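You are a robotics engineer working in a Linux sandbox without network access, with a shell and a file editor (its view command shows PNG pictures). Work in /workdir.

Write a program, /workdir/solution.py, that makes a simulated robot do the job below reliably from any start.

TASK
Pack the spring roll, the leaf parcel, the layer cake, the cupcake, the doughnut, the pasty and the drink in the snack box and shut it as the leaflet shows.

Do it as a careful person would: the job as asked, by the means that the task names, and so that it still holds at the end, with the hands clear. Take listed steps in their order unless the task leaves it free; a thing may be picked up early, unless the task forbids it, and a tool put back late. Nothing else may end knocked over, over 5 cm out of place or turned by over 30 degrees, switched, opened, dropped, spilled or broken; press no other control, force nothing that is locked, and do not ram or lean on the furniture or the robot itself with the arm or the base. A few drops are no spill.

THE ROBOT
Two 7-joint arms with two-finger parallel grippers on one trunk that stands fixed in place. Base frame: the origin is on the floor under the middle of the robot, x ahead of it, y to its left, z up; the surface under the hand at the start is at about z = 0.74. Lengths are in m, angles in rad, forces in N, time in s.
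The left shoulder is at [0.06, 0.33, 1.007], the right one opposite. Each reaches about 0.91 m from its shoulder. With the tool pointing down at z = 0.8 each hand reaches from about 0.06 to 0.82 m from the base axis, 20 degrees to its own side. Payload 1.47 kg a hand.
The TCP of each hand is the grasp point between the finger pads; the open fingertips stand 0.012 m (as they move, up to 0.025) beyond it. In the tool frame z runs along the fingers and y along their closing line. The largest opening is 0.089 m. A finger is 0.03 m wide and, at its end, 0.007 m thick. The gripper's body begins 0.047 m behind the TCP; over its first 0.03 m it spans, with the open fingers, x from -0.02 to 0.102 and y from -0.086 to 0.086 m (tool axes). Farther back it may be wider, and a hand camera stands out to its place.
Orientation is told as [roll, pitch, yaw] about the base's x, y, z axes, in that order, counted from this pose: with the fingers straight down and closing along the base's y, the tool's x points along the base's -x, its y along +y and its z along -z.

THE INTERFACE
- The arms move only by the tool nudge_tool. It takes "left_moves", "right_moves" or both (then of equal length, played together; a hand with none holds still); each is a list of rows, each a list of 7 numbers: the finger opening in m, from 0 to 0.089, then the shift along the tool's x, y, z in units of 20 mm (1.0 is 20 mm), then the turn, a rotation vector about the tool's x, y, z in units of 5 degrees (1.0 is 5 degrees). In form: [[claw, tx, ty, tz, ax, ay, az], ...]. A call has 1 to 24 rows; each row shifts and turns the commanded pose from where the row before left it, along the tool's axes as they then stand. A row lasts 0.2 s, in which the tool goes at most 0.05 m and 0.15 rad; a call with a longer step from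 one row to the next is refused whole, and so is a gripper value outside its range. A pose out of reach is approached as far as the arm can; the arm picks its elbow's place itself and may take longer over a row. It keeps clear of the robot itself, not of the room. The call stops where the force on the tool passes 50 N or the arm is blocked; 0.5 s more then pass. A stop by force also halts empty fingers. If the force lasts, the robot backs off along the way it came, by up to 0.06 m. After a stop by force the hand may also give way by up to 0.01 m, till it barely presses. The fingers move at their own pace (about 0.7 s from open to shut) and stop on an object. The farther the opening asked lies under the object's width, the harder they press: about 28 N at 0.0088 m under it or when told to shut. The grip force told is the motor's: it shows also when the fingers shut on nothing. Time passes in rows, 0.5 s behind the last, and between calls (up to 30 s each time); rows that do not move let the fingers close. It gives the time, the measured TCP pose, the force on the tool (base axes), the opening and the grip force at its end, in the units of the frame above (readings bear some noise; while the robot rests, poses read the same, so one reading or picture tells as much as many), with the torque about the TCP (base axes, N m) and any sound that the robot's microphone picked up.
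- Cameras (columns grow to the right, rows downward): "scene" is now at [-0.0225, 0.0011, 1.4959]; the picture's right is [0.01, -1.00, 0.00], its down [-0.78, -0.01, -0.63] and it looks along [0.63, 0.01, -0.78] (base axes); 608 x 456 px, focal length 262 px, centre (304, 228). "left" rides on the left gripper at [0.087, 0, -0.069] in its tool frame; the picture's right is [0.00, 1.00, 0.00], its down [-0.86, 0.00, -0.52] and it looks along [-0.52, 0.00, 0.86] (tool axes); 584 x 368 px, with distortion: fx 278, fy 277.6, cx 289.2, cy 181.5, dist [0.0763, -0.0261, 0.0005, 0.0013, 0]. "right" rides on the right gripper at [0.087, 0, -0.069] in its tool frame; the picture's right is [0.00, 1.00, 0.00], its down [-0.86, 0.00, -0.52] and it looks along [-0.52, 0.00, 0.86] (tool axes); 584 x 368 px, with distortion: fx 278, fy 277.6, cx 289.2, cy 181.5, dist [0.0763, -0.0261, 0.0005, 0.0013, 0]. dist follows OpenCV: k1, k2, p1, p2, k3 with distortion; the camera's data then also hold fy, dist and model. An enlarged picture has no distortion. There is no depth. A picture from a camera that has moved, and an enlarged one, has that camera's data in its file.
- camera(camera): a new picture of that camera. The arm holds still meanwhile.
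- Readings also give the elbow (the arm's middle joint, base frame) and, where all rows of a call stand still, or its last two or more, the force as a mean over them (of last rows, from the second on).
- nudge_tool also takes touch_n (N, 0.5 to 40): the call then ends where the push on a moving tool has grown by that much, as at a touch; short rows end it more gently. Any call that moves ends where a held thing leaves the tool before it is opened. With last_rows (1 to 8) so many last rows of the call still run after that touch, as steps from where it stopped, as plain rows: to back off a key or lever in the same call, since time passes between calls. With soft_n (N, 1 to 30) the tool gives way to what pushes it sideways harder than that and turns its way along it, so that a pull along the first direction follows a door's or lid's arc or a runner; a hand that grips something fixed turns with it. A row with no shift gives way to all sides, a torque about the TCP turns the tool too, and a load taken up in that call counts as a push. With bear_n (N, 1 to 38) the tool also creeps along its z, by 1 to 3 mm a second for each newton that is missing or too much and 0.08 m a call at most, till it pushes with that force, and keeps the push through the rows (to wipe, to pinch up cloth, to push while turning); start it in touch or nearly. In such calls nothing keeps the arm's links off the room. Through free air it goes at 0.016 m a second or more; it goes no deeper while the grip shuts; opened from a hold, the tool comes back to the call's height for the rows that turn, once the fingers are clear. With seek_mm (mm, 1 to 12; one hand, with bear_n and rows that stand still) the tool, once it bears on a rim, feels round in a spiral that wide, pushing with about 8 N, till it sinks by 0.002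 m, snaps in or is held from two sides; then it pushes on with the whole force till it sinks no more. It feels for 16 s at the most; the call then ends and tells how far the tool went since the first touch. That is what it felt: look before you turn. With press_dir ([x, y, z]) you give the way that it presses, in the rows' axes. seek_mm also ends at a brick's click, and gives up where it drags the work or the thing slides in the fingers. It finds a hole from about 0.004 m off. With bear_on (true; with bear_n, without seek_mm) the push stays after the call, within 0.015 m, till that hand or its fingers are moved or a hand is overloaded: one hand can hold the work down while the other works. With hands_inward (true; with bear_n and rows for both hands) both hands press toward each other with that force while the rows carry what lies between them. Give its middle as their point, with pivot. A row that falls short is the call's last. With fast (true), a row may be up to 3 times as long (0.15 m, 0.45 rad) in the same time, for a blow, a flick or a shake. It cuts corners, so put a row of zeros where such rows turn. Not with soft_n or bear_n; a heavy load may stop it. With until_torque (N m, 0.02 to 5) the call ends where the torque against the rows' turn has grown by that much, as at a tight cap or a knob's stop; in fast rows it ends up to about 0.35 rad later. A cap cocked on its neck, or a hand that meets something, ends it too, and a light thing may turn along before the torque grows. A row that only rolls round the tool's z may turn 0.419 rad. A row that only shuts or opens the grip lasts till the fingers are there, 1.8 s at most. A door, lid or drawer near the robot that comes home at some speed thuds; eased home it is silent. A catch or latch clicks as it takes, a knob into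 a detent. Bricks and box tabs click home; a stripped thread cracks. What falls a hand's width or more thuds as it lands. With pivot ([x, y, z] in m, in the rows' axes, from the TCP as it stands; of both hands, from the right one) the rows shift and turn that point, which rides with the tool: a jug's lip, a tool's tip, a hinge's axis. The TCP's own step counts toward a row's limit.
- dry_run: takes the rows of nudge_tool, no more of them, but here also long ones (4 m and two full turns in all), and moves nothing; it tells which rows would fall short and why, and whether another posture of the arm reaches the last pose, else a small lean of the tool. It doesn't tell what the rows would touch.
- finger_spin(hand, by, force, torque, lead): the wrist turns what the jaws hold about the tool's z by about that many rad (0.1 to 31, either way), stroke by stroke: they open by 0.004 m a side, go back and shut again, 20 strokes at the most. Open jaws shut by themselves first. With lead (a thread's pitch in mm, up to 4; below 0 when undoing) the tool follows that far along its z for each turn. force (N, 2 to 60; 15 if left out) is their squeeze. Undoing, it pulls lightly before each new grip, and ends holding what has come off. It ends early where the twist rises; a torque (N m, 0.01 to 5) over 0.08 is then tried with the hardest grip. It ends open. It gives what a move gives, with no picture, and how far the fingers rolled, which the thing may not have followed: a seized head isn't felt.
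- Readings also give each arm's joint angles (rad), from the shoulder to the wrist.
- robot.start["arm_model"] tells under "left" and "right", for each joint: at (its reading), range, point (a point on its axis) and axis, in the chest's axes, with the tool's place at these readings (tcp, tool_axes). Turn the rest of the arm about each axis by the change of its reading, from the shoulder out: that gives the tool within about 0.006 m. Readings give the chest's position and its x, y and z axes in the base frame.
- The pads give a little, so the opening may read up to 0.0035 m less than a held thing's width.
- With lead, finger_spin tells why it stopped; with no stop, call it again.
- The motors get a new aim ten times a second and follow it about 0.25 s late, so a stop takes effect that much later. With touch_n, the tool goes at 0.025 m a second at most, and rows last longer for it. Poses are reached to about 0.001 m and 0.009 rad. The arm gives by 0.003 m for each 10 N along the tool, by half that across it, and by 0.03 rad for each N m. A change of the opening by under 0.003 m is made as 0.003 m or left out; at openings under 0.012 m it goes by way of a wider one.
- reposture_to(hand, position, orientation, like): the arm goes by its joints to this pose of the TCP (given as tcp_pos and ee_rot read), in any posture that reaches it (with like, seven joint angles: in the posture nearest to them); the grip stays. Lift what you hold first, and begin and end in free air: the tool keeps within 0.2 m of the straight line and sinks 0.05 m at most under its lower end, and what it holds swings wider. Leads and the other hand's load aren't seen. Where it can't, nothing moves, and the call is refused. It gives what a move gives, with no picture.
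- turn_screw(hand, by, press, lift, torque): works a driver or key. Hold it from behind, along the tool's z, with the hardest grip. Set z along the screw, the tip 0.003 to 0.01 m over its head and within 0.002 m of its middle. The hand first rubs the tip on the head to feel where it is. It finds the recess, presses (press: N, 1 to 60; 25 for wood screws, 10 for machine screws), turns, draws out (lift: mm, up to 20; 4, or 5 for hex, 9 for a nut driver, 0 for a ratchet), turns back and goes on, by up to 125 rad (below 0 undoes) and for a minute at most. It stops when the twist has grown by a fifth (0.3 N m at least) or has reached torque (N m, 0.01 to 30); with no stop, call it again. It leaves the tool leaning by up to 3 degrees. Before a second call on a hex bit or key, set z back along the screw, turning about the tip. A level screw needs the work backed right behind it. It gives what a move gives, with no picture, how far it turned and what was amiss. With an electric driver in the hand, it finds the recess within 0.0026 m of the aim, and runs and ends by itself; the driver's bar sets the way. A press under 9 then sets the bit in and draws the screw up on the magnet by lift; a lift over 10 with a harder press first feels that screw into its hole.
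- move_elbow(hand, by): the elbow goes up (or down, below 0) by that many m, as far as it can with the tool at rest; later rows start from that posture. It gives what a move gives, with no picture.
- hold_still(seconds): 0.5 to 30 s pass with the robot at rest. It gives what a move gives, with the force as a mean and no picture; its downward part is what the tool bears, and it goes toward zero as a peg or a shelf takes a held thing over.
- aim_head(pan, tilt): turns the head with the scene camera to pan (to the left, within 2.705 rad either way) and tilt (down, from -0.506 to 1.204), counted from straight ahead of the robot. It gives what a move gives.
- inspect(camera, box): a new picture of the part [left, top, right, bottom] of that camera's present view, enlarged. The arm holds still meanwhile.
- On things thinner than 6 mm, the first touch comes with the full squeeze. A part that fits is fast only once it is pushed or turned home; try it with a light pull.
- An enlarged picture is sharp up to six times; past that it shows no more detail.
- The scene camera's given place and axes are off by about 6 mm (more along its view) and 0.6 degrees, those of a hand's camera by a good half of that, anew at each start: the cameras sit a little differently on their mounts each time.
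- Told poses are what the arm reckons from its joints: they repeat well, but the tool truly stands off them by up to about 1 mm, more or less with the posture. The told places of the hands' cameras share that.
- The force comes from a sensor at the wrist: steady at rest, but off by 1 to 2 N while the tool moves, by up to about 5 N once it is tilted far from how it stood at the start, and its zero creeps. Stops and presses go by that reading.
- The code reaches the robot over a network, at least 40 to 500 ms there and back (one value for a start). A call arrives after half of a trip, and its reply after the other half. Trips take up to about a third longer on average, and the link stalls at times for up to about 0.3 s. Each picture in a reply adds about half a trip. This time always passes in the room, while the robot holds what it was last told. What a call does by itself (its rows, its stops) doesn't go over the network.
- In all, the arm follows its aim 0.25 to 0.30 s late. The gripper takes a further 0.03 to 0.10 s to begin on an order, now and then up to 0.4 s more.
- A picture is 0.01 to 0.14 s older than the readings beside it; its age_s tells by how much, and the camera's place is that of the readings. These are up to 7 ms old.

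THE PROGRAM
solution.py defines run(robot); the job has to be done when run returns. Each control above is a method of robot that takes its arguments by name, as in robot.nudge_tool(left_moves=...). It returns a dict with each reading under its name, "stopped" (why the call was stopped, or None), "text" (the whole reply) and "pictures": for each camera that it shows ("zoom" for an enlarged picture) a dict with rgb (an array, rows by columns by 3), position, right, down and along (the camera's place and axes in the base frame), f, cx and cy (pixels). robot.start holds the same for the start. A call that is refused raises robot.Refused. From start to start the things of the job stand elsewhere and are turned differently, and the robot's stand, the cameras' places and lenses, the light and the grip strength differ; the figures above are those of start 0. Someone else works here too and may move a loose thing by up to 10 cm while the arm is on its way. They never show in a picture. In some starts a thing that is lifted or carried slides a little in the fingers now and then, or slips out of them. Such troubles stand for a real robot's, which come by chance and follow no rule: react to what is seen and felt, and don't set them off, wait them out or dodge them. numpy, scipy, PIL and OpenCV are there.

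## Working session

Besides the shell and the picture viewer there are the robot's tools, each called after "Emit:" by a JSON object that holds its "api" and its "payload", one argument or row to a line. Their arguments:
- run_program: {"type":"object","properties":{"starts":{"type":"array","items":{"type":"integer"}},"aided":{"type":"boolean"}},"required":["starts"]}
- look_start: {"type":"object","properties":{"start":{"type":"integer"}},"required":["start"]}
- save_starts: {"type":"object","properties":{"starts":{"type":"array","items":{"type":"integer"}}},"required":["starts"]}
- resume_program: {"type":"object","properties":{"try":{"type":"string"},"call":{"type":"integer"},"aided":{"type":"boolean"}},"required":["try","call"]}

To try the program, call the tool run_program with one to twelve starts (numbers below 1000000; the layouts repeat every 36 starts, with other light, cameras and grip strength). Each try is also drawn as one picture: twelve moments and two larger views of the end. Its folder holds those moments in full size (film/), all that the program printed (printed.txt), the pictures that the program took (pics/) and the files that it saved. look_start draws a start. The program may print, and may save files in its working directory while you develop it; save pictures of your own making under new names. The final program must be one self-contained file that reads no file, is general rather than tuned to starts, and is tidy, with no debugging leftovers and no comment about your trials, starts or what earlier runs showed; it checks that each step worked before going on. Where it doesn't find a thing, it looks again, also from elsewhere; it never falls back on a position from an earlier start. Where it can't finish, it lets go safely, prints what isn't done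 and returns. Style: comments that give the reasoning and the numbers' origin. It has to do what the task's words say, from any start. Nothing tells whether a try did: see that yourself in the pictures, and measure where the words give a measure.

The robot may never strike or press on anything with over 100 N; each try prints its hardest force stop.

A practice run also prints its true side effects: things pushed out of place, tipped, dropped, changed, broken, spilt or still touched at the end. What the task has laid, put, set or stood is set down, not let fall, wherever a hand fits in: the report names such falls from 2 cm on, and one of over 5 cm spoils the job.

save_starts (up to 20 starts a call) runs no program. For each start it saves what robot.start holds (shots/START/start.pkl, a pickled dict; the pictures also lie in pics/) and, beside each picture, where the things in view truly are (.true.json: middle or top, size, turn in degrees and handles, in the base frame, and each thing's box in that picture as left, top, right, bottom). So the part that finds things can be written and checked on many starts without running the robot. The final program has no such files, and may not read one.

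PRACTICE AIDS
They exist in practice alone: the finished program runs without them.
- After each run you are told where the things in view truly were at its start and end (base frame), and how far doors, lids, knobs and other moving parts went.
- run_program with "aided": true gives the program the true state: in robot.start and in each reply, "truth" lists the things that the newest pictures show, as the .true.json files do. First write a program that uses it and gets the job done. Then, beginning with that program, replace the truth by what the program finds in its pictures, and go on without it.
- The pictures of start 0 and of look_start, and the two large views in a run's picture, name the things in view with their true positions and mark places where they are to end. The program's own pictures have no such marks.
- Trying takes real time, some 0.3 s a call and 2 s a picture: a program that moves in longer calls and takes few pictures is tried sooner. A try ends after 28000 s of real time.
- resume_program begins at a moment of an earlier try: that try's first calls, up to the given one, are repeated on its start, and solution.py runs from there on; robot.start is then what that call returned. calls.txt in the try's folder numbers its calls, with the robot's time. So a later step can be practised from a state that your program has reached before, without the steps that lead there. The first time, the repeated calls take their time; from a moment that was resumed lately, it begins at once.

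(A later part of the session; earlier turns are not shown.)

```bash
cd /workdir/dev; cat dbg.py p5a_food.py p5_eyes.py dbg2.py
```

```text
import pickle
AM={'left': {'at': [1.38963, -0.52674, -0.99065, 2.23559, -0.45867, 1.25, -2.51851], 'range': [[-3.05433, 3.05433], [-2.02458, 2.05949], [-3.05433, 3.05433], [-0.05236, 3.15905], [-3.05433, 3.05433], [-1.65806, 3.10669], [-3.05433, 3.05433]], 'point': [[0.06, 0.33, 0.0], [0.06, 0.33, 0.0], [0.0335, 0.4749, 0.2533], [0.0811, 0.4583, 0.2678], [0.383, 0.2839, 0.2253], [0.383, 0.2839, 0.2253], [0.4446, 0.2396, 0.1282]], 'axis': [[0.0, 0.0, -1.0], [0.9836, 0.1802, 0.0], [0.0906, -0.4944, -0.8645], [0.4088, 0.81, -0.4204], [-0.7706, 0.5532, 0.3165], [0.5831, 0.8124, -0.0004], [0.0012, -0.0004, 1.0]], 'slides': [False, False, False, False, False, False, False], 'tcp': [0.4444, 0.2397, -0.0216], 'tool_axes': [[-1.0, -0.0006, 0.0012], [-0.0006, 1.0, 0.0004], [-0.0012, 0.0004, -1.0]]}, 'right': {'at': [1.49802, -0.4016, -0.89448, 2.03104, -0.31643, 1.37706, -2.43578], 'range': [[-3.05433, 3.05433], [-2.02458, 2.05949], [-3.05433, 3.05433], [-0.05236, 3.15905], [-3.05433, 3.05433], [-1.65806, 3.10669], [-3.05433, 3.05433]], 'point': [[0.06, -0.33, 0.0], [0.06, -0.33, 0.0], [0.0517, -0.4442, 0.2697], [0.0947, -0.4171, 0.2825], [0.3768, -0.2081, 0.29], [0.3768, -0.2081, 0.29], [0.4349, -0.1586, 0.1932]], 'axis': [[0.0, 0.0, 1.0], [-0.9974, 0.0727, 0.0], [-0.0284, -0.3899, 0.9204], [-0.5721, 0.7614, 0.3049], [0.747, 0.6372, -0.1895], [-0.6491, 0.7607, -0.0007], [0.0028, 0.0015, -1.0]], 'slides': [False, False, False, False, False, False, False], 'tcp': [0.4353, -0.1583, 0.0434], 'tool_axes': [[-1.0, -0.0005, -0.0028], [-0.0005, 1.0, 0.0015], [0.0028, 0.0015, -1.0]]}}
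TRUTH={}
_call=Rig.call
def _dbg_call(self,name,**a):
    try: r=_call(self,name,**a)
    except self.robot.Refused as e:
        print('   !! refused',name,str(e)[:200]); raise
    for t in r.get('truth') or []: TRUTH[t['name']]=t
    for l in r['text'].split('\n'):
        if any(k in l for k in('leant','stopped','sound','heard','short','reach')) and 'as much as was asked' not in l and 'left the tool' not in l: print('   !! t=%.0f'%r.get('t',-1),l[:l.find(';')][:110])
    return r
Rig.call=_dbg_call
_init=Rig.__init__
def _dbg_init(self,robot):
    if 'arm_model' not in robot.start: robot.start['arm_model']=AM
    for t in robot.start.get('truth') or []: TRUTH[t['name']]=t
    _init(self,robot)
Rig.__init__=_dbg_init
def angs(rig,tag,cams=('scene',)):
    if not TRUTH: return
    for k in list(TRUTH):
        if 'now' in TRUTH[k]: del TRUTH[k]
    for c in cams: rig.call('camera',camera=c)
    g=lambda n:TRUTH.get('snack box '+n,{}).get('now')
    b=TRUTH.get('snack box',{})
    f=TRUTH.get('snack box tuck flap')
    if f: tag+=' [lid %.1f]'%np.degrees(np.arccos(min(1,(f['pivot'][2]-.811)/.145)))
    print(tag,'flap',g('tuck flap'),'W',g('left lid wing'),g('right lid wing'),'box',*b.get('centre')[:2],b.get('yaw'),b.get('tilt'),'F',*rig.now['left_force'],'|',*rig.now['right_force'])

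def tell(self, name, tag):
    if name not in self.scene.foods: print('  ',tag,'not seen'); return
    P = inverse(self.scene.box) @ self.scene.foods[name]
    B = inverse(self.scene.bench) @ self.scene.box
    t=TRUTH.get(name); b=TRUTH.get('snack box'); x=''
    if t and b:
        TB=shift(*b['centre'][:2],TABLE)@turn(z=b['yaw']*DEG+np.pi/2); e=(inverse(TB)@np.r_[t['centre'],1])[:2]-P[:2,3]; eb=(TB-self.scene.box)[:2,3]
        if np.abs(e).max()>.004: x+=' true+%s'%(e*1000).round()
        if np.abs(eb).max()>.003: x+=' box+%s'%(eb*1000).round()
        if t['tilt']>3: x+=' TILT %s'%t['tilt']
    f=FOODS[name]
    k=int(np.argmin([np.linalg.norm(P[:2,3]-g) for g in f.spots])); e=(P[:2,3]-f.spots[k])*1000; a=wrap(heading(P),np.pi)/DEG*(f.length>f.width)
    print(' '+tag[0]+(' %d,%d/%d'%(*e,a) if np.abs(e).max()>4 or abs(a)>5 else '')+x,end='' if k<len(f.spots)-1 else ' t%d\n'%self.rig.now['t'])


def report(eyes):
    if not TRUTH: return
    sc=eyes.scene; b=TRUTH['snack box']
    print('survey t%d box'%eyes.rig.now['t'],((sc.box[:2,3]-b['centre'][:2])*1e3).round(),*['%s %s'%(n[:4],('%.0f'%(np.linalg.norm(sc.foods[n][:2,3]-TRUTH[n]['centre'][:2])*1e3) if n in TRUTH else '?') if n in sc.foods else 'MISS') for n in FOODS])


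# ---------------------------------------------------------------- finding the food
# A tint is (log red / green, log blue / green), counted from the table's own, which takes the camera's colour cast
# out. From light to shade each surface moves along a line of tints; these were read off close pictures.
# profile: of the part that has the colour, (height, how far it lies inside the food's outline) in mm.

Look = namedtuple("Look", "tints profile")
PLAIN = (-.03, .08), (.13, -.27)  # the table and the card
LOOKS = {  # the surest colours first
    "leaf parcel": Look(((-.35, -.45), (-.62, -.92)), ((2, 3), (7, 1.5), (17, 1), (21, 2.5), (24, 7))),
    "drink": Look(((-.3, .35), (-.9, .6)), ((40, 4),)),
    "layer cake": Look(((.7, .13), (1.25, .2)), ((23, 1),)),
    "spring roll": Look(((.29, -.58), (.45, -.8)), ((2, 4), (11, 1), (21, 3), (24, 9))),
    "pasty": Look(((.13, -.48), (.26, -.85)), ((7, 2), (14, 8), (21, 12))),
    "cupcake": Look(((.2, .18), (.42, .22)), ((22, 1), (32, 3), (39, 11))),
    "doughnut": Look(((.14, .02), (.5, -.3)), ((11, 1.5), (15, 2), (19, 5.5))),
}
GRID = np.stack(np.meshgrid(*[np.arange(-64, 65) * .001] * 2), -1)  # the patch that a food is measured on

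Sighting = namedtuple("Sighting", "pose match share")  # how well outline and colour agree; how much of it is in view


def tints(view):
    logs = np.log(cv2.GaussianBlur(view.rgb.astype(np.float32), (0, 0), 1) + 2)
    return logs[..., ::2] - logs[..., 1:2]


def colour_masks(view, table):
    """For each food, the pixels whose tint is nearest to its line, without specks, thin fringes and holes."""
    tint, distances = tints(view) - np.float32(table), []
    for a, b in np.float32([look.tints for look in LOOKS.values()] + [PLAIN]):
        along = np.clip((tint - a) @ (b - a) / ((b - a) @ (b - a)), 0, 1)
        distances.append(cv2.magnitude(*cv2.split(tint - a - along[..., None] * (b - a))))
    nearest, masks = np.argmin(distances, 0), {}
    nearest[view.rgb.max(2) < 12] = len(LOOKS)  # black has no tint
    # Glare pales the cake's top to the cupcake's pink. Yet at a like brightness it has only half the blue to its red.
    cake, cupcake = (list(LOOKS).index(name) for name in ("layer cake", "cupcake"))
    _, pink = cv2.connectedComponents(cv2.morphologyEx(np.uint8(nearest == cupcake), cv2.MORPH_OPEN, np.ones((3, 3))))
    border = .015 + tint[..., 0] * (.18 + view.rgb[..., 0] / 800)
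    nearest[(pink > 0) & (np.bincount(pink.ravel(), (tint[..., 1] - border).ravel()) < 0)[pink]] = cake
    for number, name in enumerate(LOOKS):
        mask = cv2.morphologyEx(np.uint8(nearest == number), cv2.MORPH_OPEN, np.ones((3, 3)))
        masks[name] = np.zeros(mask.shape, np.float32)
        for blob in cv2.findContours(mask, cv2.RETR_EXTERNAL, cv2.CHAIN_APPROX_SIMPLE)[0]:
            cv2.fillConvexPoly(masks[name], cv2.convexHull(blob), 1)
    return masks


def outside(name, points, slopes, place):
    """How far each line of sight passes outside the food that lies at place (x, y, heading). A line is given by
    its point on the table and its sideways travel for a metre of height."""
    food, (heights, insets) = FOODS[name], np.transpose(LOOKS[name].profile) / 1000
    cos, sin = np.cos(place[2]), np.sin(place[2])
    out = np.abs((points + heights[:, None, None] * slopes - place[:2]) @ [[cos, -sin], [sin, cos]]) \
        - (food.length / 2 - food.corner, food.width / 2 - food.corner)
    distance = np.hypot(*np.maximum(out, 0).T) + np.minimum(out.max(-1), 0).T - food.corner
    return (distance + insets).min(1)


def colour_level(name):
    return np.mean(LOOKS[name].profile, 0)[0] / 1000


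def fit_food(view, masks, name, guess, slabs, headings=(0,)):
    """Lays the food's outline on the rim of its colour, near the pose guess. Where the rim runs along something
    that may hide the food, it isn't used; what the rest leaves open stays as guessed. headings: the turns
    from the guess to begin at; with none, the guess is only judged."""
    level = colour_level(name)
    patch = apply(guess, np.dstack([GRID, np.full(GRID.shape[:2], level)]))
    clear = view.shows(patch, slabs, grow=.002)
    colour = np.uint8(view.sample(masks[name], patch) > .5)
    if name == "drink":  # a lamp mirrored in its foil may cut the blue in two, by a stripe a centimetre wide
        colour = cv2.morphologyEx(colour, cv2.MORPH_CLOSE, np.ones((17, 17)))
    count, blobs, stats, _ = cv2.connectedComponentsWithStats(colour & clear)
    if count < 2:
        return Sighting(guess, 0, 0)
    colour = blobs == 1 + stats[1:, cv2.CC_STAT_AREA].argmax()
    clear &= colour | (view.sample(sum(masks.values()) - masks[name], patch) < .1)
    rim = colour & (cv2.erode(np.uint8(colour), None) == 0) & (cv2.erode(np.uint8(clear), np.ones((5, 5)), borderValue=0) > 0)
    eye = (inverse(guess) @ view.pose)[:3, 3]
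    slopes = (eye[:2] - GRID) / (eye[2] - level)
    points = GRID - level * slopes

    def errors(place, start):
        return np.r_[outside(name, points[rim], slopes[rim], place), (place - start) * [.2, .2, .005]] / .001

    starts = [np.r_[GRID[colour].mean(0) * (len(headings) > 1), angle] for angle in headings]
    fits = [least_squares(errors, start, args=[start], loss="soft_l1", x_scale=[1, 1, 30], xtol=1e-3, max_nfev=20)
            for start in starts]
    place = min(fits, key=lambda fit: fit.cost).x if fits else np.zeros(3)
    shape = outside(name, points.reshape(-1, 2), slopes.reshape(-1, 2), place).reshape(colour.shape) < 0
    return Sighting(guess @ shift(*place[:2]) @ turn(z=place[2]),
                    (shape & colour).sum() / ((shape & clear) | colour).sum(), (shape & clear).sum() / max(shape.sum(), 1))


def finger_slabs(tool, gap):
    """The pads, and the links that stand out behind them."""
    return [slab(tool @ turn(z=angle), (-.016, gap / 2 + .002, -.09), (.016, gap / 2 + wide, tip_depth(gap) - back))
            for angle in (0, np.pi) for wide, back in ((.008, 0), (.018, .016), (.04, .05))]


FINGER_EDGES = outline(*both_sides(  # the open fingertips as the hand's camera sees them, in tool axes
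    [(.016, .0514, -.001), (.016, .0514, .0105), (.016, .0464, .0105)], [(.013, .0444, .0105), (-.012, .0444, .0105)],
    [(-.014, .0444, .008), (-.014, .0444, -.025)]), spacing=.0015)


def camera_mount(picture):
    """How a hand's camera sits off its told pose, from where it sees its own open fingers."""
    view = View(picture)
    edges = apply(inverse(CAMERA), FINGER_EDGES.reshape(-1, 3)).reshape(-1, 2, 3)
    return inverse(fit_edges(view, edges, view.told, [.012, .012, .012, 0, 0, .001], .002, .0001)[0]) @ view.told


def fit_box(view, guess, slabs):
    """The open box's pose within a centimetre of the guess, and its score; None if too little of it is in view."""
    there = Scene(guess)
    pieces = SHARP_EDGES[view.shows(apply(guess, SHARP_EDGES.mean(1))[None], there.tray() + there.lid() + slabs, short=.015)[0]]
    if len(pieces) >= 50:  # fewer, and they may all run one way
        return fit_edges(view, pieces, guess, [.009, .009, 0, 0, 0, .05], .003, stay=.6 / len(pieces) / .004 ** 2)


class Eyes:
    """Takes the pictures, and keeps the scene up to date with them."""

    def __init__(self, rig):
        self.rig, pictures = rig, rig.now["pictures"]
        self.mount = {"scene": np.eye(4), **{hand: camera_mount(pictures[hand]) for hand in HANDS}}
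        self.scene = Scene(self.first_sight(View(pictures["scene"])))
        top = apply(self.scene.bench, np.dstack([*np.mgrid[-.34:.3:.005, -.5:.38:.005], np.zeros((128, 176))]))
        views = {camera: View(pictures[camera], mount) for camera, mount in self.mount.items()}
        self.table = {camera: np.median(view.sample(tints(view), top)[view.shows(top, [])], 0) for camera, view in views.items()}
        for camera, view in views.items():
            self.read(camera, view)

    def view(self, camera):
        return View(self.rig.call("camera", camera=camera)["pictures"][camera], self.mount[camera])

    def first_sight(self, view):
        """Seeks the box all over the table in front; if it doesn't show, the hands rise and part."""
        for spread in (.3, .4, None):
            box, score = fit_edges(view, BOX_EDGES, shift(.56, 0, TABLE), [.2, .26, 0, 0, 0, .15], .012)
            if score > .32:  # the box gives about 0.5, anything else 0.2
                return box
            if spread is None:
                raise Stuck("the box can't be found")
            for hand in HANDS:
                self.rig.glide(hand, shift(*self.rig.aim[hand][:2, 3], 1.1) @ DOWN)
                self.rig.glide(hand, shift(.35, SIDE[hand] * spread, 1.1) @ DOWN)
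            view = self.view("scene")

    def robot_slabs(self, camera):
        """The parts of the robot that may stand in this camera's view."""
        slabs = []
        for hand in HANDS:
            tool, gap = self.rig.pose(hand), self.rig.gap[hand]
            slabs += finger_slabs(tool, gap)
            if hand != camera:
                centres, radii = self.rig.arm[hand].shape(self.rig.joints(hand), hand_balls(gap)[-6:])
                slabs += [slab(shift(*c), [-r] * 3, [r] * 3, r) for c, r in zip(centres, radii * 1.1)]
        return slabs

    @staticmethod
    def differs(view, old, new):
        """Whether a new sighting says more than the old: a camera errs by up to 3 % of its distance."""
        return apart(old, new) >= .04 * (apart(view.pose, new) - .25)

    def find_box(self, view, hiding):
        """Tells whether the picture agrees with where the box is now taken to be."""
        scene, hiding = self.scene, hiding + self.scene.food_slabs()
        here = fit_box(view, scene.box, hiding)
        if here is None:
            return True
        away = fit_box(view, fit_edges(view, BOX_EDGES, scene.box, [.12, .12, 0, 0, 0, .15], .012, .003)[0], hiding)
        box, score = away if away and away[1] > here[1] + .08 else here
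        if score > .42 and self.differs(view, scene.box, box):
            scene.move_box(box)
        return score > .35

    def find_leaflet(self, camera):
        view = self.view(camera)
        pose, score = fit_edges(view, LEAFLET_EDGES, self.scene.bench @ shift(.19, -.33), [.09, .11, 0, 0, 0, .22], .012)
        print('leaflet', (inverse(self.scene.bench) @ pose)[:2, 3].round(3), round(heading(pose) / DEG, 1), round(score, 2))  #D
        if score > .2:
            self.scene.leaflet = pose
        self.read(camera, view)

    def resting(self, x, y):
        """A pose on the table, or on the box's floor."""
        u, v = (inverse(self.scene.box) @ [x, y, 0, 1])[:2]
        return shift(x, y, TABLE + FLOOR * (abs(u) < BACK and abs(v) < .1))

    def patches(self, view, mask, name):
        """Poses under the three largest patches of the food's colour that could be it, by their size and place."""
        food, (_, _, stats, centres) = FOODS[name], cv2.connectedComponentsWithStats(np.uint8(mask))
        points = view.on_level(centres, TABLE + colour_level(name))
        size = stats[:, cv2.CC_STAT_AREA] * np.square(points - view.pose[:3, 3]).sum(1) / view.K[0, 0] ** 2
        u, v, _ = apply(inverse(self.scene.bench), points).T
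        likely = (size > .15 * food.length * food.width) & (u > -.36) & (u < .45) & (v > -.56) & (v < .4)
        return [self.resting(*points[i, :2]) for i in np.argsort(-size) if i > 0 and likely[i]][:3]

    def read(self, camera, view, held=None):
        """Books what the picture shows; gives the names of the foods in it. The one in the hand is left out."""
        scene, hiding = self.scene, self.robot_slabs(camera)
        if not any(scene.folds) and not self.find_box(view, hiding) and camera != "scene":
            self.find_box(self.view("scene"), self.robot_slabs("scene"))
        hiding += scene.room()[2:] + scene.tray() + scene.lid()
        masks, seen, clear_sights = colour_masks(view, self.table[camera]), set(), []
        for name in (name for name in LOOKS if name != held):
            food, old, slabs = FOODS[name], scene.foods.get(name), hiding + scene.food_slabs(name)
            sights = [] if old is None else [fit_food(view, masks, name, old, slabs)]
            if sights and sights[0].match > .6 and sights[0].share > .25 and apart(old, sights[0].pose) < .01:
                seen.add(name)
            else:
                turns = np.array([0, 45, -45, 90]) * DEG if food.length > food.width else [0]
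                sights = [fit_food(view, masks, name, guess @ turn(z=0 if old is None else heading(old)), slabs, turns)
                          for guess in self.patches(view, masks[name], name)
                          if old is None or apart(old, guess) < .14]  # no one moves it by more than 0.1
            for sight in sights: self.log(name, 'old' if name in seen else 'new', sight, view)  #D
            # A food matches its outline by 0.8 or more unless it is far off; glow and shadow by 0.65 at most.
            clear_sights += [(name, sight) for sight in sights if sight.match > .72 and sight.share > .6]
        booked = {}
        for name, sight in sorted(clear_sights, key=lambda item: -item[1].match):
            if name not in booked and all(apart(sight.pose, pose) > .022 for pose in booked.values()):
                booked[name] = sight.pose
                if name not in scene.foods or self.differs(view, scene.foods[name], sight.pose):
                    scene.foods[name] = sight.pose
        return seen | set(booked)

    def look(self, camera):
        return self.read(camera, self.view(camera))

    def sag(self, hand, name, pose):
        """How far the food has slid down in the fingers; None if it has left them. pose: the tool's, in its axes."""
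        view, held, drops = self.view(hand), self.rig.aim[hand] @ inverse(pose), np.arange(16) * .002
        masks, fingers = colour_masks(view, self.table[hand]), finger_slabs(self.rig.aim[hand], self.rig.gap[hand])
        matches = [fit_food(view, masks, name, shift(z=-drop) @ held, fingers, ()).match for drop in drops]
        self.matches = matches  #D
        # Where the picture leaves it open, the lesser slide counts; where it shows nothing, the fingers' force.
        drop = drops[np.argmax(matches - 2 * drops)] if max(matches) > .5 else None
        if drop is None and self.rig.grips(hand):
            drop = 0.0
        if drop is None or drop > .016 and not self.rig.grips(hand):
            del self.scene.foods[name]
            self.read(hand, view)
            return None
        self.scene.foods[name] = shift(z=-drop) @ held
        self.read(hand, view, name)
        return drop

    def sees_shut(self, hand):
        view = self.view(hand)
        self.scene.move_box(fit_edges(view, np.concatenate(SHUT_SIGNS), self.scene.box, [.04, .02, 0, 0, 0, .08], .004)[0])
        print('shut', *['%.2f' % edge_score(view, sign, self.scene.box[None], .001)[0] for sign in SHUT_SIGNS])  #D
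        return min(edge_score(view, sign, self.scene.box[None], .001)[0] for sign in SHUT_SIGNS) > .35

    def log(self, *a): pass  #D


LOG=[]
_view=Eyes.view
def _dbg_view(self,camera):
    import sys
    v=_view(self,camera); fs=[]; f=sys._getframe(1); L={}
    while f and len(fs)<3:
        if f.f_code.co_name not in('look',): fs.append(f.f_code.co_name); L={**{k:f.f_locals[k] for k in('name','stage','pose') if k in f.f_locals},**L}
        f=f.f_back
    sc=getattr(self,'scene',None); r=self.rig
    e=dict(tag=' '.join(fs[:2]+[str(L.get('name','')),str(L.get('stage',''))]),camera=camera,truth=dict(TRUTH),seen=[t['name'] for t in r.now.get('truth') or []],aim=dict(r.aim),gap=dict(r.gap),
           now={k:x for k,x in r.now.items() if k not in('pictures','truth','arm_model')},scene=sc and dict(box=sc.box,bench=sc.bench,leaflet=sc.leaflet,foods=dict(sc.foods),folds=sc.folds))
    if fs[0]=='sag': e['grip']=L['pose']
    LOG.append(e); pickle.dump(LOG,open('log.pkl','wb'))
    return v
Eyes.view=_dbg_view
```

```bash
cd /workdir/dev; sed -n 1,290p p6_pack.py
```

```text
# ---------------------------------------------------------------- the job

class Hands:
    """Moves that the packing and the shutting share."""

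    def __init__(self, rig, eyes):
        self.rig, self.eyes, self.scene, self.plan = rig, eyes, eyes.scene, Planner(rig)

    def go(self, hand, ways, balls, slabs, costs=0.0, load=np.zeros((0, 4)), work=(), least=.001):
        """Takes the hand to the first pose of the cheapest of the ways that it can follow; gives its number, or None.
        work: more slabs, which the ways themselves may touch."""
        postures, strain = self.plan.postures(hand, ways, balls, slabs, least)
        costs = costs + strain + .1 * np.abs(postures - self.rig.joints(hand)).max(1)
        moving = np.r_[hand_balls(self.rig.gap[hand]), load]
        for best in np.argsort(costs)[:3]:
            if np.isfinite(costs[best]) and self.plan.travel(hand, postures[best], ways[best, 0], moving, [*slabs, *work]):
                return best
        return None

    def face(self, hand, point, far, yaws=range(0, 360, 30)):
        """Aims the hand's camera at the point from about so far off, with the box not in between, if it can."""
        choices = np.array(list(product(yaws, (0, -20, 15), (1, .8, 1.2))))
        poses = np.array([shift(*point) @ turn(z=yaw * DEG) @ turn(y=pitch * DEG) @ DOWN
                          @ shift(*-CAMERA[:3, 3] - share * far * CAMERA[:3, 2]) for yaw, pitch, share in choices])
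        sight = point + np.linspace(.1, 1, 60)[:, None] * ((poses @ CAMERA)[:, None, :3, 3] - point)
        costs = np.where(clearance(self.scene.lid() + self.scene.tray(), sight, 0) > .008, 0, np.inf)
        costs += np.abs(choices[:, 1]) / 100 + np.abs(choices[:, 2] - 1)
        wide = hand_balls(self.rig.gap[hand]) + [0, 0, 0, .025]
        return self.go(hand, poses[:, None], wide, self.scene.slabs(), costs) is not None

    def withdraw(self, hand):
        """Draws the hand back to its own side, over the table's near edge."""
        x, y, _ = self.rig.pose(hand)[:3, 3]
        if x < .36 and SIDE[hand] * y > .31:
            return
        poses = np.array([shift(.33, SIDE[hand] * y, 1.02) @ turn(z=yaw * DEG) @ DOWN
                          for y in (.36, .32) for yaw in range(0, 360, 45)])
        if self.go(hand, poses[:, None], hand_balls(self.rig.gap[hand]), self.scene.slabs()) is None:
            raise Stuck(f"the {hand} arm finds no way back")

    def make_way(self, hand):
        self.withdraw(OTHER[hand])

    def slide_box(self, place):
        """Pinches the top of a side wall (these are double, and stiff lengthwise) and slides the box to place."""
        rig, scene, gap = self.rig, self.scene, .035

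        def way(hold):
            return [shift(z=.07) @ scene.box @ hold] + [blend(scene.box, place, s) @ hold for s in (0, .5, 1)]

        holds = np.array([shift(-.025, side * .103, RIM - .02) @ turn(y=pitch * DEG) @ DOWN @ shift(z=-tip_depth(0))
                          for side in (1, -1) for pitch in (0, -10)])
        ways, balls, slabs = np.array([way(hold) for hold in holds]), hand_balls(gap), scene.room() + scene.food_slabs()
        across = {hand: .3 * (holds[:, 1, 3] * SIDE[hand] < 0) for hand in HANDS}
        hand = min(HANDS, key=lambda h: (self.plan.postures(h, ways, balls, slabs)[1] + across[h]).min())
        self.make_way(hand)
        rig.fingers(**{hand: gap})
        best = self.go(hand, ways, balls, slabs, across[hand], work=scene.tray() + scene.lid())
        if best is None:
            raise Stuck("no hand gets to the box's side")
        before = scene.box
        self.eyes.look(hand)
        if apart(before, scene.box) > .02:
            return
        over, at, _, there = way(holds[best])
        rig.glide(hand, over)
        if rig.glide(hand, at, .02):
            rig.fingers(**{hand: 0})
            if .003 < rig.now[hand + "_width"] < .012:  # the wall reads 0.007
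                rig.glide(hand, there, .01)
                scene.move_box(rig.aim[hand] @ inverse(holds[best]))
            rig.fingers(**{hand: gap})
        rig.glide(hand, shift(z=.07) @ rig.aim[hand])
        self.eyes.look(hand)


Grip = namedtuple("Grip", "pose yaw width skew gap cost")


def grips(food):
    """Ways to hold a food: the tool's pose in its axes, the width between the fingers, the angle by which they turn it
    as they close, their opening on the way down, and how ill the grip suits."""
    if food.length == food.width:
        choices = [(yaw, 0, 0, 0, food.width) for yaw in range(0, 360, 15)]
    else:  # across it: in its middle or a little short of that, with a sideways lean, or askew; else by its ends
        choices = [(yaw, *way, food.width) for yaw in (0, 180) for way in
                   [(0, 0, 0), (0, .009, 0)] + [(roll, 0, 0) for roll in (-10, 10, -18, 18)] + [(0, 0, skew) for skew in (-20, 20, -35, 35)]]
        choices += [(yaw, 0, 0, 0, food.length) for yaw in (90, 270)]
    for (yaw, roll, short, skew, width), pitch in product(choices, (0, -10, 10, -20, 20, -30, 30, -40, 40, -52, 52)):
        T = turn(z=yaw * DEG) @ shift(-short) @ turn(y=pitch * DEG) @ turn(x=roll * DEG) @ DOWN
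        # The pads' middle line goes through the food's middle, and their lowest corner is at the height of tips.
        tips = (.003 if roll else food.tips) + .016 * abs(np.sin(pitch * DEG)) + (width / 2 + .012) * abs(T[2, 1])
        pads = (tips + food.height) / 2
        T[:3, 3] += [0, 0, pads] + T[:3, 2] * ((tips - pads) / T[2, 2] - tip_depth(width))
        gap = min(width + .022 + .0005 * abs(skew), .089)  # the pads' corners take 0.7 mm a degree
        kind = "lean" if roll else "ends" if width > food.width else "plain"
        yield Grip(T, yaw * DEG, width, skew * DEG, gap, abs(pitch) / 50 + (abs(pitch) > 45) + (roll / 12) ** 2 + 20 * short
                   + abs(skew) / 15 + 2 * (kind == "ends") + 4 * (kind == food.shuns))


Option = namedtuple("Option", "cost hand grip straight")  # straight: it can go into the box as it is held
LOOSE = .008    # the fingers' opening beyond the food's width on letting go
BRUSH = -.004   # a pushing hand may brush the card, which gives
HOVER = .095    # how high over its place a food travels: the rim and a finger's width


def holding(grip):
    """The hand both as it holds and as it lets go."""
    return np.r_[hand_balls(grip.width), hand_balls(min(grip.width + LOOSE, .089))]


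def pick_way(food, grip):
    tool = food @ turn(z=grip.skew) @ grip.pose
    return [tool @ shift(z=-.08), tool @ shift(z=-.035), tool, shift(z=.03) @ tool]


def put_way(tool):
    return [shift(z=HOVER) @ tool, shift(z=HOVER / 2) @ tool, tool]


def off_walls(food, pose, place):
    """The nearest place (box axes) at which a food, turned like pose, leaves 7 mm for the flap and the wings."""
    reach = np.abs(pose[:2, :2]) @ [food.length / 2 - food.corner, food.width / 2 - food.corner] + food.corner
    return np.clip(place, reach - [BACK - .008, .093], [BACK, .093] - reach)


class Packer(Hands):
    def __init__(self, rig, eyes):
        super().__init__(rig, eyes)
        self.seen = ()        # the foods in the last picture of the box
        self.least = .001     # the clearance that a pick needs
        self.unseen = None    # where the last pick lost sight of its food
        self.slips = dict.fromkeys(FOODS, 0)

    # -- looking round

    def survey(self):
        """Measures the box and the leaflet from near by, and finds the foods."""
        scene = self.scene
        self.make_way("right")
        if self.face("right", apply(scene.box, [(.01, 0, RIM)])[0], .26, yaws=(0, 30, -30)):
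            self.eyes.look("right")
        scene.bench = scene.box
        for far in (.45, .35):
            if scene.leaflet is None and self.face("right", apply(scene.bench, [(.17, -.27, .03)])[0], far, yaws=(0, 20, -20)):
                self.eyes.find_leaflet("right")
        if self.face("left", apply(scene.bench, [(.12, .18, 0)])[0], .4):
            self.eyes.look("left")
        self.search(*FOODS)

    def search(self, *names):
        """Looks from more and more places until these foods are found: behind the box, in it, and round it."""
        places = [self.scene.box @ shift(*place) for place in ((.2, .06), (.2, -.1), (-.01, 0))]
        places += [self.scene.bench @ shift(u, v) for u in (-.18, .05, .25) for v in (-.25, 0, .25)]
        for place in [None] + places:
            if all(name in self.scene.foods for name in names):
                return
            if place is None:
                for hand in HANDS:
                    self.withdraw(hand)
                self.eyes.look("scene")
                continue
            for hand in sorted(HANDS, key=lambda h: -SIDE[h] * place[1, 3]):
                self.make_way(hand)
                if self.face(hand, place[:3, 3] + [0, 0, .02], .3):
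                    self.eyes.look(hand)
                    break

    def confirm(self, names, seen=()):
        """Looks into the box from the front and the sides until these foods have shown; those that don't are forgotten."""
        missing = set(names) - set(seen)
        for hand, yaws in (("right", (0, 30)), ("left", (-60, -90)), ("right", (60, 90))):
            if missing:
                print('   confirm', missing)  #D
                self.make_way(hand)
                if self.face(hand, apply(self.scene.box, [(-.01, 0, .06)])[0], .22, yaws):
                    missing -= self.eyes.look(hand)
        for name in missing:
            self.scene.foods.pop(name, None)

    # -- choosing

    @staticmethod
    def spot(scene, name):
        """The free place nearest to the food's own where an upright hand can set it down in the box, and the room
        that it leaves all round, up to 3 mm."""
        food = FOODS[name]
        grip = next(grips(food))
        near = np.add(food.spots[0], sorted(product(np.arange(-12, 13) * .003, repeat=2), key=np.linalg.norm))
        places = np.array([scene.box @ shift(u, v, FLOOR) for u, v in off_walls(food, np.eye(4), near)])
        hand, load = holding(grip), food_balls(food, np.eye(4))
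        room = np.minimum(clearance(scene.slabs(name), apply(places @ grip.pose, hand[:, :3]), hand[:, 3]),
                          clearance(scene.tray() + scene.food_slabs(name), apply(places, load[:, :3]), load[:, 3]))
        room = np.minimum(room, .003)
        return places[room.argmax()], room.max()

    def options(self, scene, name, among=None):
        """All ways to take the food, the best first."""
        slabs, (spot, room), found = scene.slabs(name), self.spot(scene, name), []
        among = among or list(product(HANDS, grips(FOODS[name])))
        for hand, gap in sorted({(hand, grip.gap) for hand, grip in among}):
            some = [grip for h, grip in among if (h, grip.gap) == (hand, gap)]
            ways = np.array([pick_way(scene.foods[name], grip) for grip in some])
            picks = self.plan.postures(hand, ways, hand_balls(gap), slabs, self.least)
            some = [(q, cost + grip.cost, grip) for q, cost, grip in zip(*picks, some) if np.isfinite(cost)]
            if some:
                ways = np.array([put_way(spot @ turn(z=-grip.yaw) @ grip.pose) for *_, grip in some])
                for (q, cost, grip), end, put in zip(some, *self.plan.postures(hand, ways, holding(some[0][2]), slabs, room - .002)):
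                    straight = np.isfinite(put) and grip.cost < .4
                    found.append(Option(cost + (.05 * np.abs(end - q).max() if straight else 1.3), hand, grip, straight))
        return sorted(found, key=lambda option: option.cost)

    def room_for(self, name, worst, least):
        """Where the lid keeps the hand off a food: a place for the box, at least so far off, that costs less than worst,
        the slabs that the box sweeps on its way, and the foods in that way."""
        scene = self.scene
        boxless = scene.with_box(shift(z=-1) @ scene.box)
        among = [(option.hand, option.grip) for option in self.options(boxless, name)[:40]]
        loose = {other: food_balls(FOODS[other], pose) for other, pose in scene.foods.items() if scene.in_box(other) is None}
        places = []
        for du, dv in product(np.arange(0, -.21, -.04), np.arange(-.12, .13, .04)):
            place = scene.bench @ shift(du, dv)
            swept = [slab(blend(scene.box, place, s), (-BACK, -.106, 0), (BACK, .106, RIM)) for s in np.linspace(0, 1, 9)]
            blocking = [other for other, b in loose.items()
                        if clearance(swept[1:], b[:, :3], b[:, 3]) < min(.012, clearance(swept[:1], b[:, :3], b[:, 3]))]
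            wing = apply(place, [(BACK, -.16, RIM + .06), (BACK, -.16, RIM + .12)])
            # Nearer than 0.39, or in front of a shoulder, the wrist can't stand as the packing needs it.
            if place[0, 3] > .39 and abs(place[1, 3]) < .19 and apart(place, scene.box) > least \
                    and name not in blocking and clearance(scene.room(), wing, 0) > .02:
                places.append((.7 + 4 * apart(place, scene.box) + 1.2 * len(blocking), place, swept, blocking))
        best = None
        for cost, place, swept, blocking in sorted(places, key=lambda p: p[0]):
            if among and cost + .7 < worst:
                options = self.options(scene.with_box(place), name, among)
                if options and cost + options[0].cost < worst and all(self.options(scene, other) for other in blocking):
                    worst, best = cost + options[0].cost, (place, swept, blocking)
        return best

    # -- doing

    def reach(self, name, options):
        """Takes an open hand over the food by one of the best options; gives that, or None."""
        for option in options[:1] + options[2:9:3]:
            gap = option.grip.gap
            self.make_way(option.hand)
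            self.rig.fingers(**{option.hand: gap})
            way = np.array([pick_way(self.scene.foods[name], option.grip)])
            if self.go(option.hand, way, hand_balls(gap), self.scene.slabs(name), work=self.scene.food_slabs(), least=self.least) is not None:
                return option
        return None

    def squeeze(self, hand, name, grip):
        """Closes in the least steps that the fingers take, as a fast closing dents, until they press on the food.
        One that has slipped out on lifting is held a step or two firmer."""
        width = grip.width
        for opening in np.arange(width + .009, grip.gap - .012, .006)[::-1] if grip.skew else ():
            self.rig.fingers(**{hand: opening})
        for more in (0, .0009, .0018, .003, .005, .007)[min(self.slips[name], 2):]:
            gap = width - FOODS[name].squeeze - more
            for opening in np.arange(gap, width - more + .0032, .0032)[::-1]:
                self.rig.fingers(**{hand: opening})
            f0 = self.rig.now[hand + '_finger_force']  #D
            if self.rig.grips(hand):
                if more or f0 > 4 and name != 'drink': print('   gap %.1f w %.1f' % (gap * 1000, self.rig.now[hand + '_width'] * 1000), f0, self.rig.now[hand + '_finger_force'])  #D
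                return True
        return False

    def pick(self, name, hand, grip):
        """From over the food, goes down in two steps with a look before each and after them, as it may be moved
        meanwhile; then lifts it. Gives the grip as it turned out, or None with the hand back up and empty."""
        rig, scene = self.rig, self.scene
        gap, top = rig.gap[hand], rig.aim[hand]
        dazzled = self.unseen is not None and apart(self.unseen, scene.foods[name]) < .006  # it was there after all
        for stage, leeway in enumerate((.025, .012, .008)):
            before, seen = scene.foods[name], name in self.eyes.look(hand)
            food = scene.foods[name]
            if not (seen or dazzled) or apart(before, food) > leeway or abs(heading(inverse(before) @ food)) > 20 * leeway:
                print('   moved at stage', stage, seen, apart(before, food).round(3))  #D
                break
            way = np.array(pick_way(food, grip))
            if stage < 2 and not self.plan.open_to(hand, way, hand_balls(gap), scene.slabs(name), self.least - .003):
                print('   blocked at stage', stage)  #D
                break
            if stage == 0:
                top = way[0]
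                rig.glide(hand, top)
                rig.glide(hand, way[1], .02)
            elif stage == 1:
```

```bash
cd /workdir/dev; sed -n 290,540p p6_pack.py
```

```text
            elif stage == 1:
                if not rig.glide(hand, way[2], touch_n=4):
                    break
            elif self.squeeze(hand, name, grip):
                # The fingers centre it and set it square; along the pads it stays where it was seen.
                low, along = rig.aim[hand], np.array([np.cos(grip.yaw), np.sin(grip.yaw), 0])
                off = along @ ((inverse(food @ turn(z=grip.skew)) @ low)[:3, 3] - grip.pose[:3, 3])
                grip = grip._replace(pose=shift(*off * along) @ grip.pose)
                rig.glide(hand, shift(z=.03) @ low, .015)
                sag = self.eyes.sag(hand, name, grip.pose)
                if sag is not None and sag < .007:
                    if scene.in_box(name) is not None:
                        rig.glide(hand, shift(z=HOVER) @ low)
                    return grip
                print('   on lifting', sag)  #D
                self.slips[name] += 1
                if sag is not None:  # it hangs by its top edge, and is better taken anew
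                    rig.glide(hand, shift(z=sag - .002) @ low, .003, touch_n=2)
                    scene.foods[name] = food @ turn(z=grip.skew)
        rig.fingers(**{hand: gap})
        rig.glide(hand, top)
        if name not in self.eyes.look(hand):
            scene.foods.pop(name, None)
        self.unseen = None if seen else before
        return None

    def put(self, name, hand, grip, places, costs=0.0, least=.001):
        """Carries the food to the best of places(), and sets it down there. Tells whether the hand is free again."""
        rig, scene = self.rig, self.scene
        load = food_balls(FOODS[name], inverse(grip.pose))
        for _ in range(4):
            ways = np.array([put_way(place @ grip.pose) for place in places()])
            best = self.go(hand, ways, holding(grip), scene.slabs(name), costs, load, least=least)
            sag = self.eyes.sag(hand, name, grip.pose)
            if sag is None:
                print('   lost on the way')  #D
                return True
            if best is None or apart(ways[best, 2], places()[best] @ grip.pose) > .02:
                continue
            place = places()[best]
            tool = shift(z=sag) @ place @ grip.pose
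            rig.glide(hand, shift(z=HOVER) @ tool)
            if rig.glide(hand, shift(z=.012) @ tool, touch_n=4):
                rig.glide(hand, shift(z=-.002 - sag / 2) @ tool, .003, touch_n=2)
            down = rig.aim[hand][2, 3] - tool[2, 3] < .015  # stopped higher up, it would stand on another food or fall
            if sag > .004 or rig.aim[hand][2, 3] - tool[2, 3] > .004: print('   sag', sag, 'over', (rig.aim[hand][2, 3] - tool[2, 3]).round(3))  #D
            if down:
                rig.fingers(**{hand: min(grip.width + LOOSE, .089)})
                scene.foods[name] = place
            rig.glide(hand, shift(z=HOVER) @ tool)
            if down:
                self.seen = self.eyes.look(hand)
                return True
        return False

    def set_aside(self, name, hand, grip, keep_free=()):
        """Sets the food down on the open table, where an upright hand can take it."""
        scene = self.scene
        spots = np.array([shift(x, y, TABLE) for x in np.arange(.32, .63, .05) for y in np.arange(-.35, .36, .05)])
        slabs = scene.slabs(name)[1:] + list(keep_free)
        room = clearance(slabs, spots[:, None, :3, 3] + [[0, 0, .03], [0, 0, .12]], np.array([.04, .07]))
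        room[(inverse(scene.bench) @ spots)[:, 0, 3] < -.29] = 0  # the table's edge is 0.365 from where the box stood
        room[np.abs((inverse(scene.box) @ spots)[:, :2, 3]).max(1) < .11] = 0
        costs = np.linalg.norm(spots[:, :2, 3] - [.42, .1 * SIDE[hand]], axis=1) * 3 + .02 / np.clip(room, 1e-4, .06)
        some = np.argsort(costs)[:10]
        turns = [turn(z=yaw * DEG) for yaw in range(0, 360, 30)]
        if not self.put(name, hand, grip, lambda: [spots[i] @ T for i in some for T in turns], np.repeat(costs[some], len(turns))):
            self.rig.glide(hand, shift(z=TABLE - scene.foods[name][2, 3]) @ self.rig.aim[hand], .003, touch_n=2)
            raise Stuck(f"there's no way to a place for the {name}")

    def push_ways(self, name, goal):
        """The opening, the tool's ways (over it, behind it, at the goal, backed off) and their costs for a push over
        the box's floor. The edges of two fingers keep a round food on course, and set a long one square."""
        box, food, start = self.scene.box, FOODS[name], self.scene.in_box(name)
        course = np.arctan2(*np.subtract(goal, start[:2, 3])[::-1])
        yaw, gap = course - wrap(course, 90 * DEG) * 2 / 3, .026
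        first = last = np.sqrt(food.width ** 2 - gap ** 2) / 2  # from the food's middle back to the fingers
        # The hand leans toward the robot to stay off the lid.
        choices = [(about, share * lean, lean, 0) for about, share, lean in product((0, 180), (0, 1), (0, 7, 12, 17, 28, 32))]
        if food.length > food.width:
            yaw, gap = course - wrap(course, 90 * DEG), .016
            skew = heading(start) - yaw
            first = (food.length * abs(np.cos(skew)) + food.width * abs(np.sin(skew))) / 2
            last = (food.length if abs(np.cos(skew)) > .7 else food.width) / 2
            if abs(np.sin(yaw)) > .7:  # in the box's front the hand only fits with a finger's back ahead, rolled off the wall
                choices += [(about, 0, 0, roll) for about in (90, 270) for roll in (6, 12)]
        ahead, balls = np.array([np.cos(yaw), np.sin(yaw)]), hand_balls(gap)

        def tool(place, behind, about, lean, roll=0):
            T = shift(*place - (behind + (gap / 2 + .0115 if about % 180 else .016)) * ahead) @ turn(y=-lean * DEG) \
                @ turn(x=roll * DEG * ahead[1]) @ turn(z=yaw + about * DEG) @ DOWN @ shift(z=-tip_depth(gap))
            return box @ shift(z=FLOOR + .006 - (apply(T, balls[:, :3])[:, 2] - balls[:, 3]).min()) @ T

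        ways = [[shift(z=HOVER) @ tool(start[:2, 3], first, about, early), tool(start[:2, 3], first + .005, about, early),
                 tool(goal, last, about, lean, roll), tool(goal, last + .005, about, lean, roll)]
                for about, early, lean, roll in choices]
        return gap, np.array(ways), np.array(choices)[:, 2] / 100

    def enter(self, name, gap, ways, costs):
        """Takes the handier hand, with this opening, to the start of one of the ways into the box; gives both."""
        rig, balls, slabs = self.rig, hand_balls(gap), self.scene.slabs(name)
        totals = {hand: (self.plan.postures(hand, ways, balls, slabs, BRUSH)[1] + costs).min()
                  + .5 * (apart(rig.pose(hand), ways[0, 0]) > .15) for hand in HANDS}
        hand = min(totals, key=totals.get)
        if np.isfinite(totals[hand]):
            self.make_way(hand)
            rig.fingers(**{hand: gap})
            best = self.go(hand, ways, balls, slabs, costs, least=BRUSH)
            if best is not None:
                return hand, ways[best]
        print('  no push', name)  #D
        return None, None

    def leave(self, hand, name, place):
        """Takes the hand out of the box, and looks whether the food did get to this place."""
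        pose = self.scene.in_box(name)
        self.scene.foods[name] = self.scene.box @ shift(*place - pose[:2, 3]) @ pose
        self.rig.glide(hand, shift(z=HOVER) @ self.rig.aim[hand])
        self.seen = self.eyes.look(hand)

    def push(self, name, goal):
        rig, (hand, way) = self.rig, self.enter(name, *self.push_ways(name, goal))
        if hand:
            _, behind, there, off = way
            done = rig.glide(hand, behind, touch_n=4) and rig.glide(hand, there, .007)
            if done:
                rig.glide(hand, off)
            self.leave(hand, name, goal if done else self.scene.in_box(name)[:2, 3])
        return bool(hand)

    def drag(self, name, goal):
        """Where no finger fits behind a food, the shut fingers draw it along by its top; 1.3 N on it is enough."""
        rig, box, start = self.rig, self.scene.box, self.scene.in_box(name)[:2, 3]
        end = goal + .002 * (goal - start) / np.linalg.norm(goal - start)  # the first 2 mm only shear it
        choices = np.array(list(product(range(0, 360, 90), (0, 15, 30))))
        ways = np.array([[box @ shift(*place, FLOOR + FOODS[name].height + up) @ turn(y=-lean * DEG) @ turn(z=yaw * DEG)
                          @ DOWN @ shift(z=-tip_depth(0)) for place, up in ((start, .07), (start, 0), (end, 0))]
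                         for yaw, lean in choices])
        hand, way = self.enter(name, 0, ways, choices[:, 1] / 30)
        if hand:
            rig.glide(hand, shift(z=.03) @ way[1])
            idle = rig.bears(hand)
            rig.glide(hand, way[1], .002, touch_n=2)
            for _ in range(12):  # so light a force can only be read at rest
                if rig.bears(hand) > idle + 1.3:
                    break
                rig.glide(hand, shift(z=-.0007) @ rig.aim[hand])
            print('  drag', name, ((goal - start) * 1e3).round(), (rig.aim[hand] - way[1])[2, 3].round(4), round(rig.bears(hand) - idle, 1))  #D
            rig.glide(hand, shift(*(way[2] - way[1])[:3, 3]) @ rig.aim[hand], .004)
            self.leave(hand, name, goal)
        return bool(hand)

    def stow(self, name):
        """Takes a food that lies in the box to its own place, by way of those of its spots that lie ahead of it."""
        tell(self, name, 'set')  #D
        food, pose = FOODS[name], self.scene.in_box(name)
        nearest = np.linalg.norm(food.spots - pose[:2, 3], axis=1).argmin()
        for spot in food.spots[max(nearest, 1):] or food.spots:
            for _ in range(2):
                pose = self.scene.in_box(name)
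                if pose is None:
                    return
                goal = off_walls(food, pose, spot)
                if np.linalg.norm(pose[:2, 3] - goal) < .008:
                    break
                if not (len(food.spots) > 1 and self.push(name, goal) or self.drag(name, goal)):
                    break
                tell(self, name, 'pushed')  #D

    def astray(self, name):
        """Whether a food in the box lies crosswise, or far from where it is meant to."""
        food, pose = FOODS[name], self.scene.in_box(name)
        places = np.array([(inverse(self.scene.box) @ self.spot(self.scene, name)[0])[:2, 3], *food.spots])
        return np.linalg.norm(places - pose[:2, 3], axis=1).min() > .025 \
            or food.length > food.width and abs(wrap(heading(pose), np.pi)) > 25 * DEG

    def pack(self, name):
        scene, cramped, misses = self.scene, False, 0
        self.least, self.unseen = .001, None
        for attempt in range(12):
            self.search(name)
            if name not in scene.foods:
                raise Stuck(f"the {name} can't be found")
            inside = scene.in_box(name) is not None
            if inside and not (attempt < 8 and self.astray(name) and self.options(scene, name)):
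                tell(self, name, 'set') if len(FOODS[name].spots) == 1 else 0  #D
                return self.stow(name) if len(FOODS[name].spots) > 1 else None
            for other in FOODS:
                if other != name and scene.in_box(other) is not None and self.spot(scene, name)[1] < 0:
                    self.stow(other)
            options = [] if cramped else self.options(scene, name)
            cost = options[0].cost if options else np.inf
            room = self.room_for(name, cost, .06 if cramped else .02) if cost > 2.8 and not inside else None
            taken, keep_free = name, ()
            if room:
                place, keep_free, blocking = room
                print(name, 'room', (inverse(scene.bench) @ place)[:2, 3].round(2), blocking)  #D
                if not blocking:
                    self.slide_box(place)
                    cramped = False
                    continue
                taken, options = blocking[0], self.options(scene, blocking[0])
            option = self.reach(taken, options[misses // 3 * 4:] or options)  # after three misses, other grips
            cramped = option is None and bool(options) and not cramped
            if option is None:  # next, with the box elsewhere, or so close by things that the hand may brush them
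                print('   no route')  #D
                self.least = max(self.least - .003, -.008)
                continue
            _, hand, grip, straight = option
            print(taken[:5], hand[0], '%.1f %.1f' % (option.cost, grip.cost), 'ok' if straight else 'aside\n', *(['room %.0f' % (self.spot(scene, name)[1] * 1000)] if self.spot(scene, name)[1] < .003 else []), end='')  #D
            grip = self.pick(taken, hand, grip)
            if grip is None:
                misses += 1
                continue
            if straight and taken == name and self.put(name, hand, grip, lambda: [self.spot(scene, name)[0] @ turn(z=-grip.yaw)],
                                                       least=self.spot(scene, name)[1] - .006):
                if scene.in_box(name) is not None:
                    self.confirm([name], self.seen)
            else:
                self.set_aside(taken, hand, grip, keep_free)
        raise Stuck(f"the {name} didn't get into the box")

    def clear_slots(self):
        """The flap and the wings reach nearly to the floor, so no food may lie against the front or a side."""
        for name in [*FOODS] * 2:
            pose = self.scene.in_box(name)
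            if pose is not None:
                goal = off_walls(FOODS[name], pose, pose[:2, 3])
                if np.linalg.norm(goal - pose[:2, 3]) > .003:
                    self.drag(name, goal)

    def pack_all(self):
        """Packs them in their order, brings the box back to where it stood, and sees that they are all in it."""
        scene = self.scene
        for _ in range(3):
            for name in FOODS:
                if scene.in_box(name) is None:
                    self.pack(name)
            self.confirm(FOODS, self.seen)
            self.clear_slots()
            for _ in range(3):
                if apart(scene.box, scene.bench) > .02 or abs(heading(inverse(scene.bench) @ scene.box)) > 8 * DEG:
                    self.slide_box(scene.bench)
            if all(scene.in_box(name) is not None for name in FOODS):
                return
        raise Stuck("not all the food stays in the box")
```

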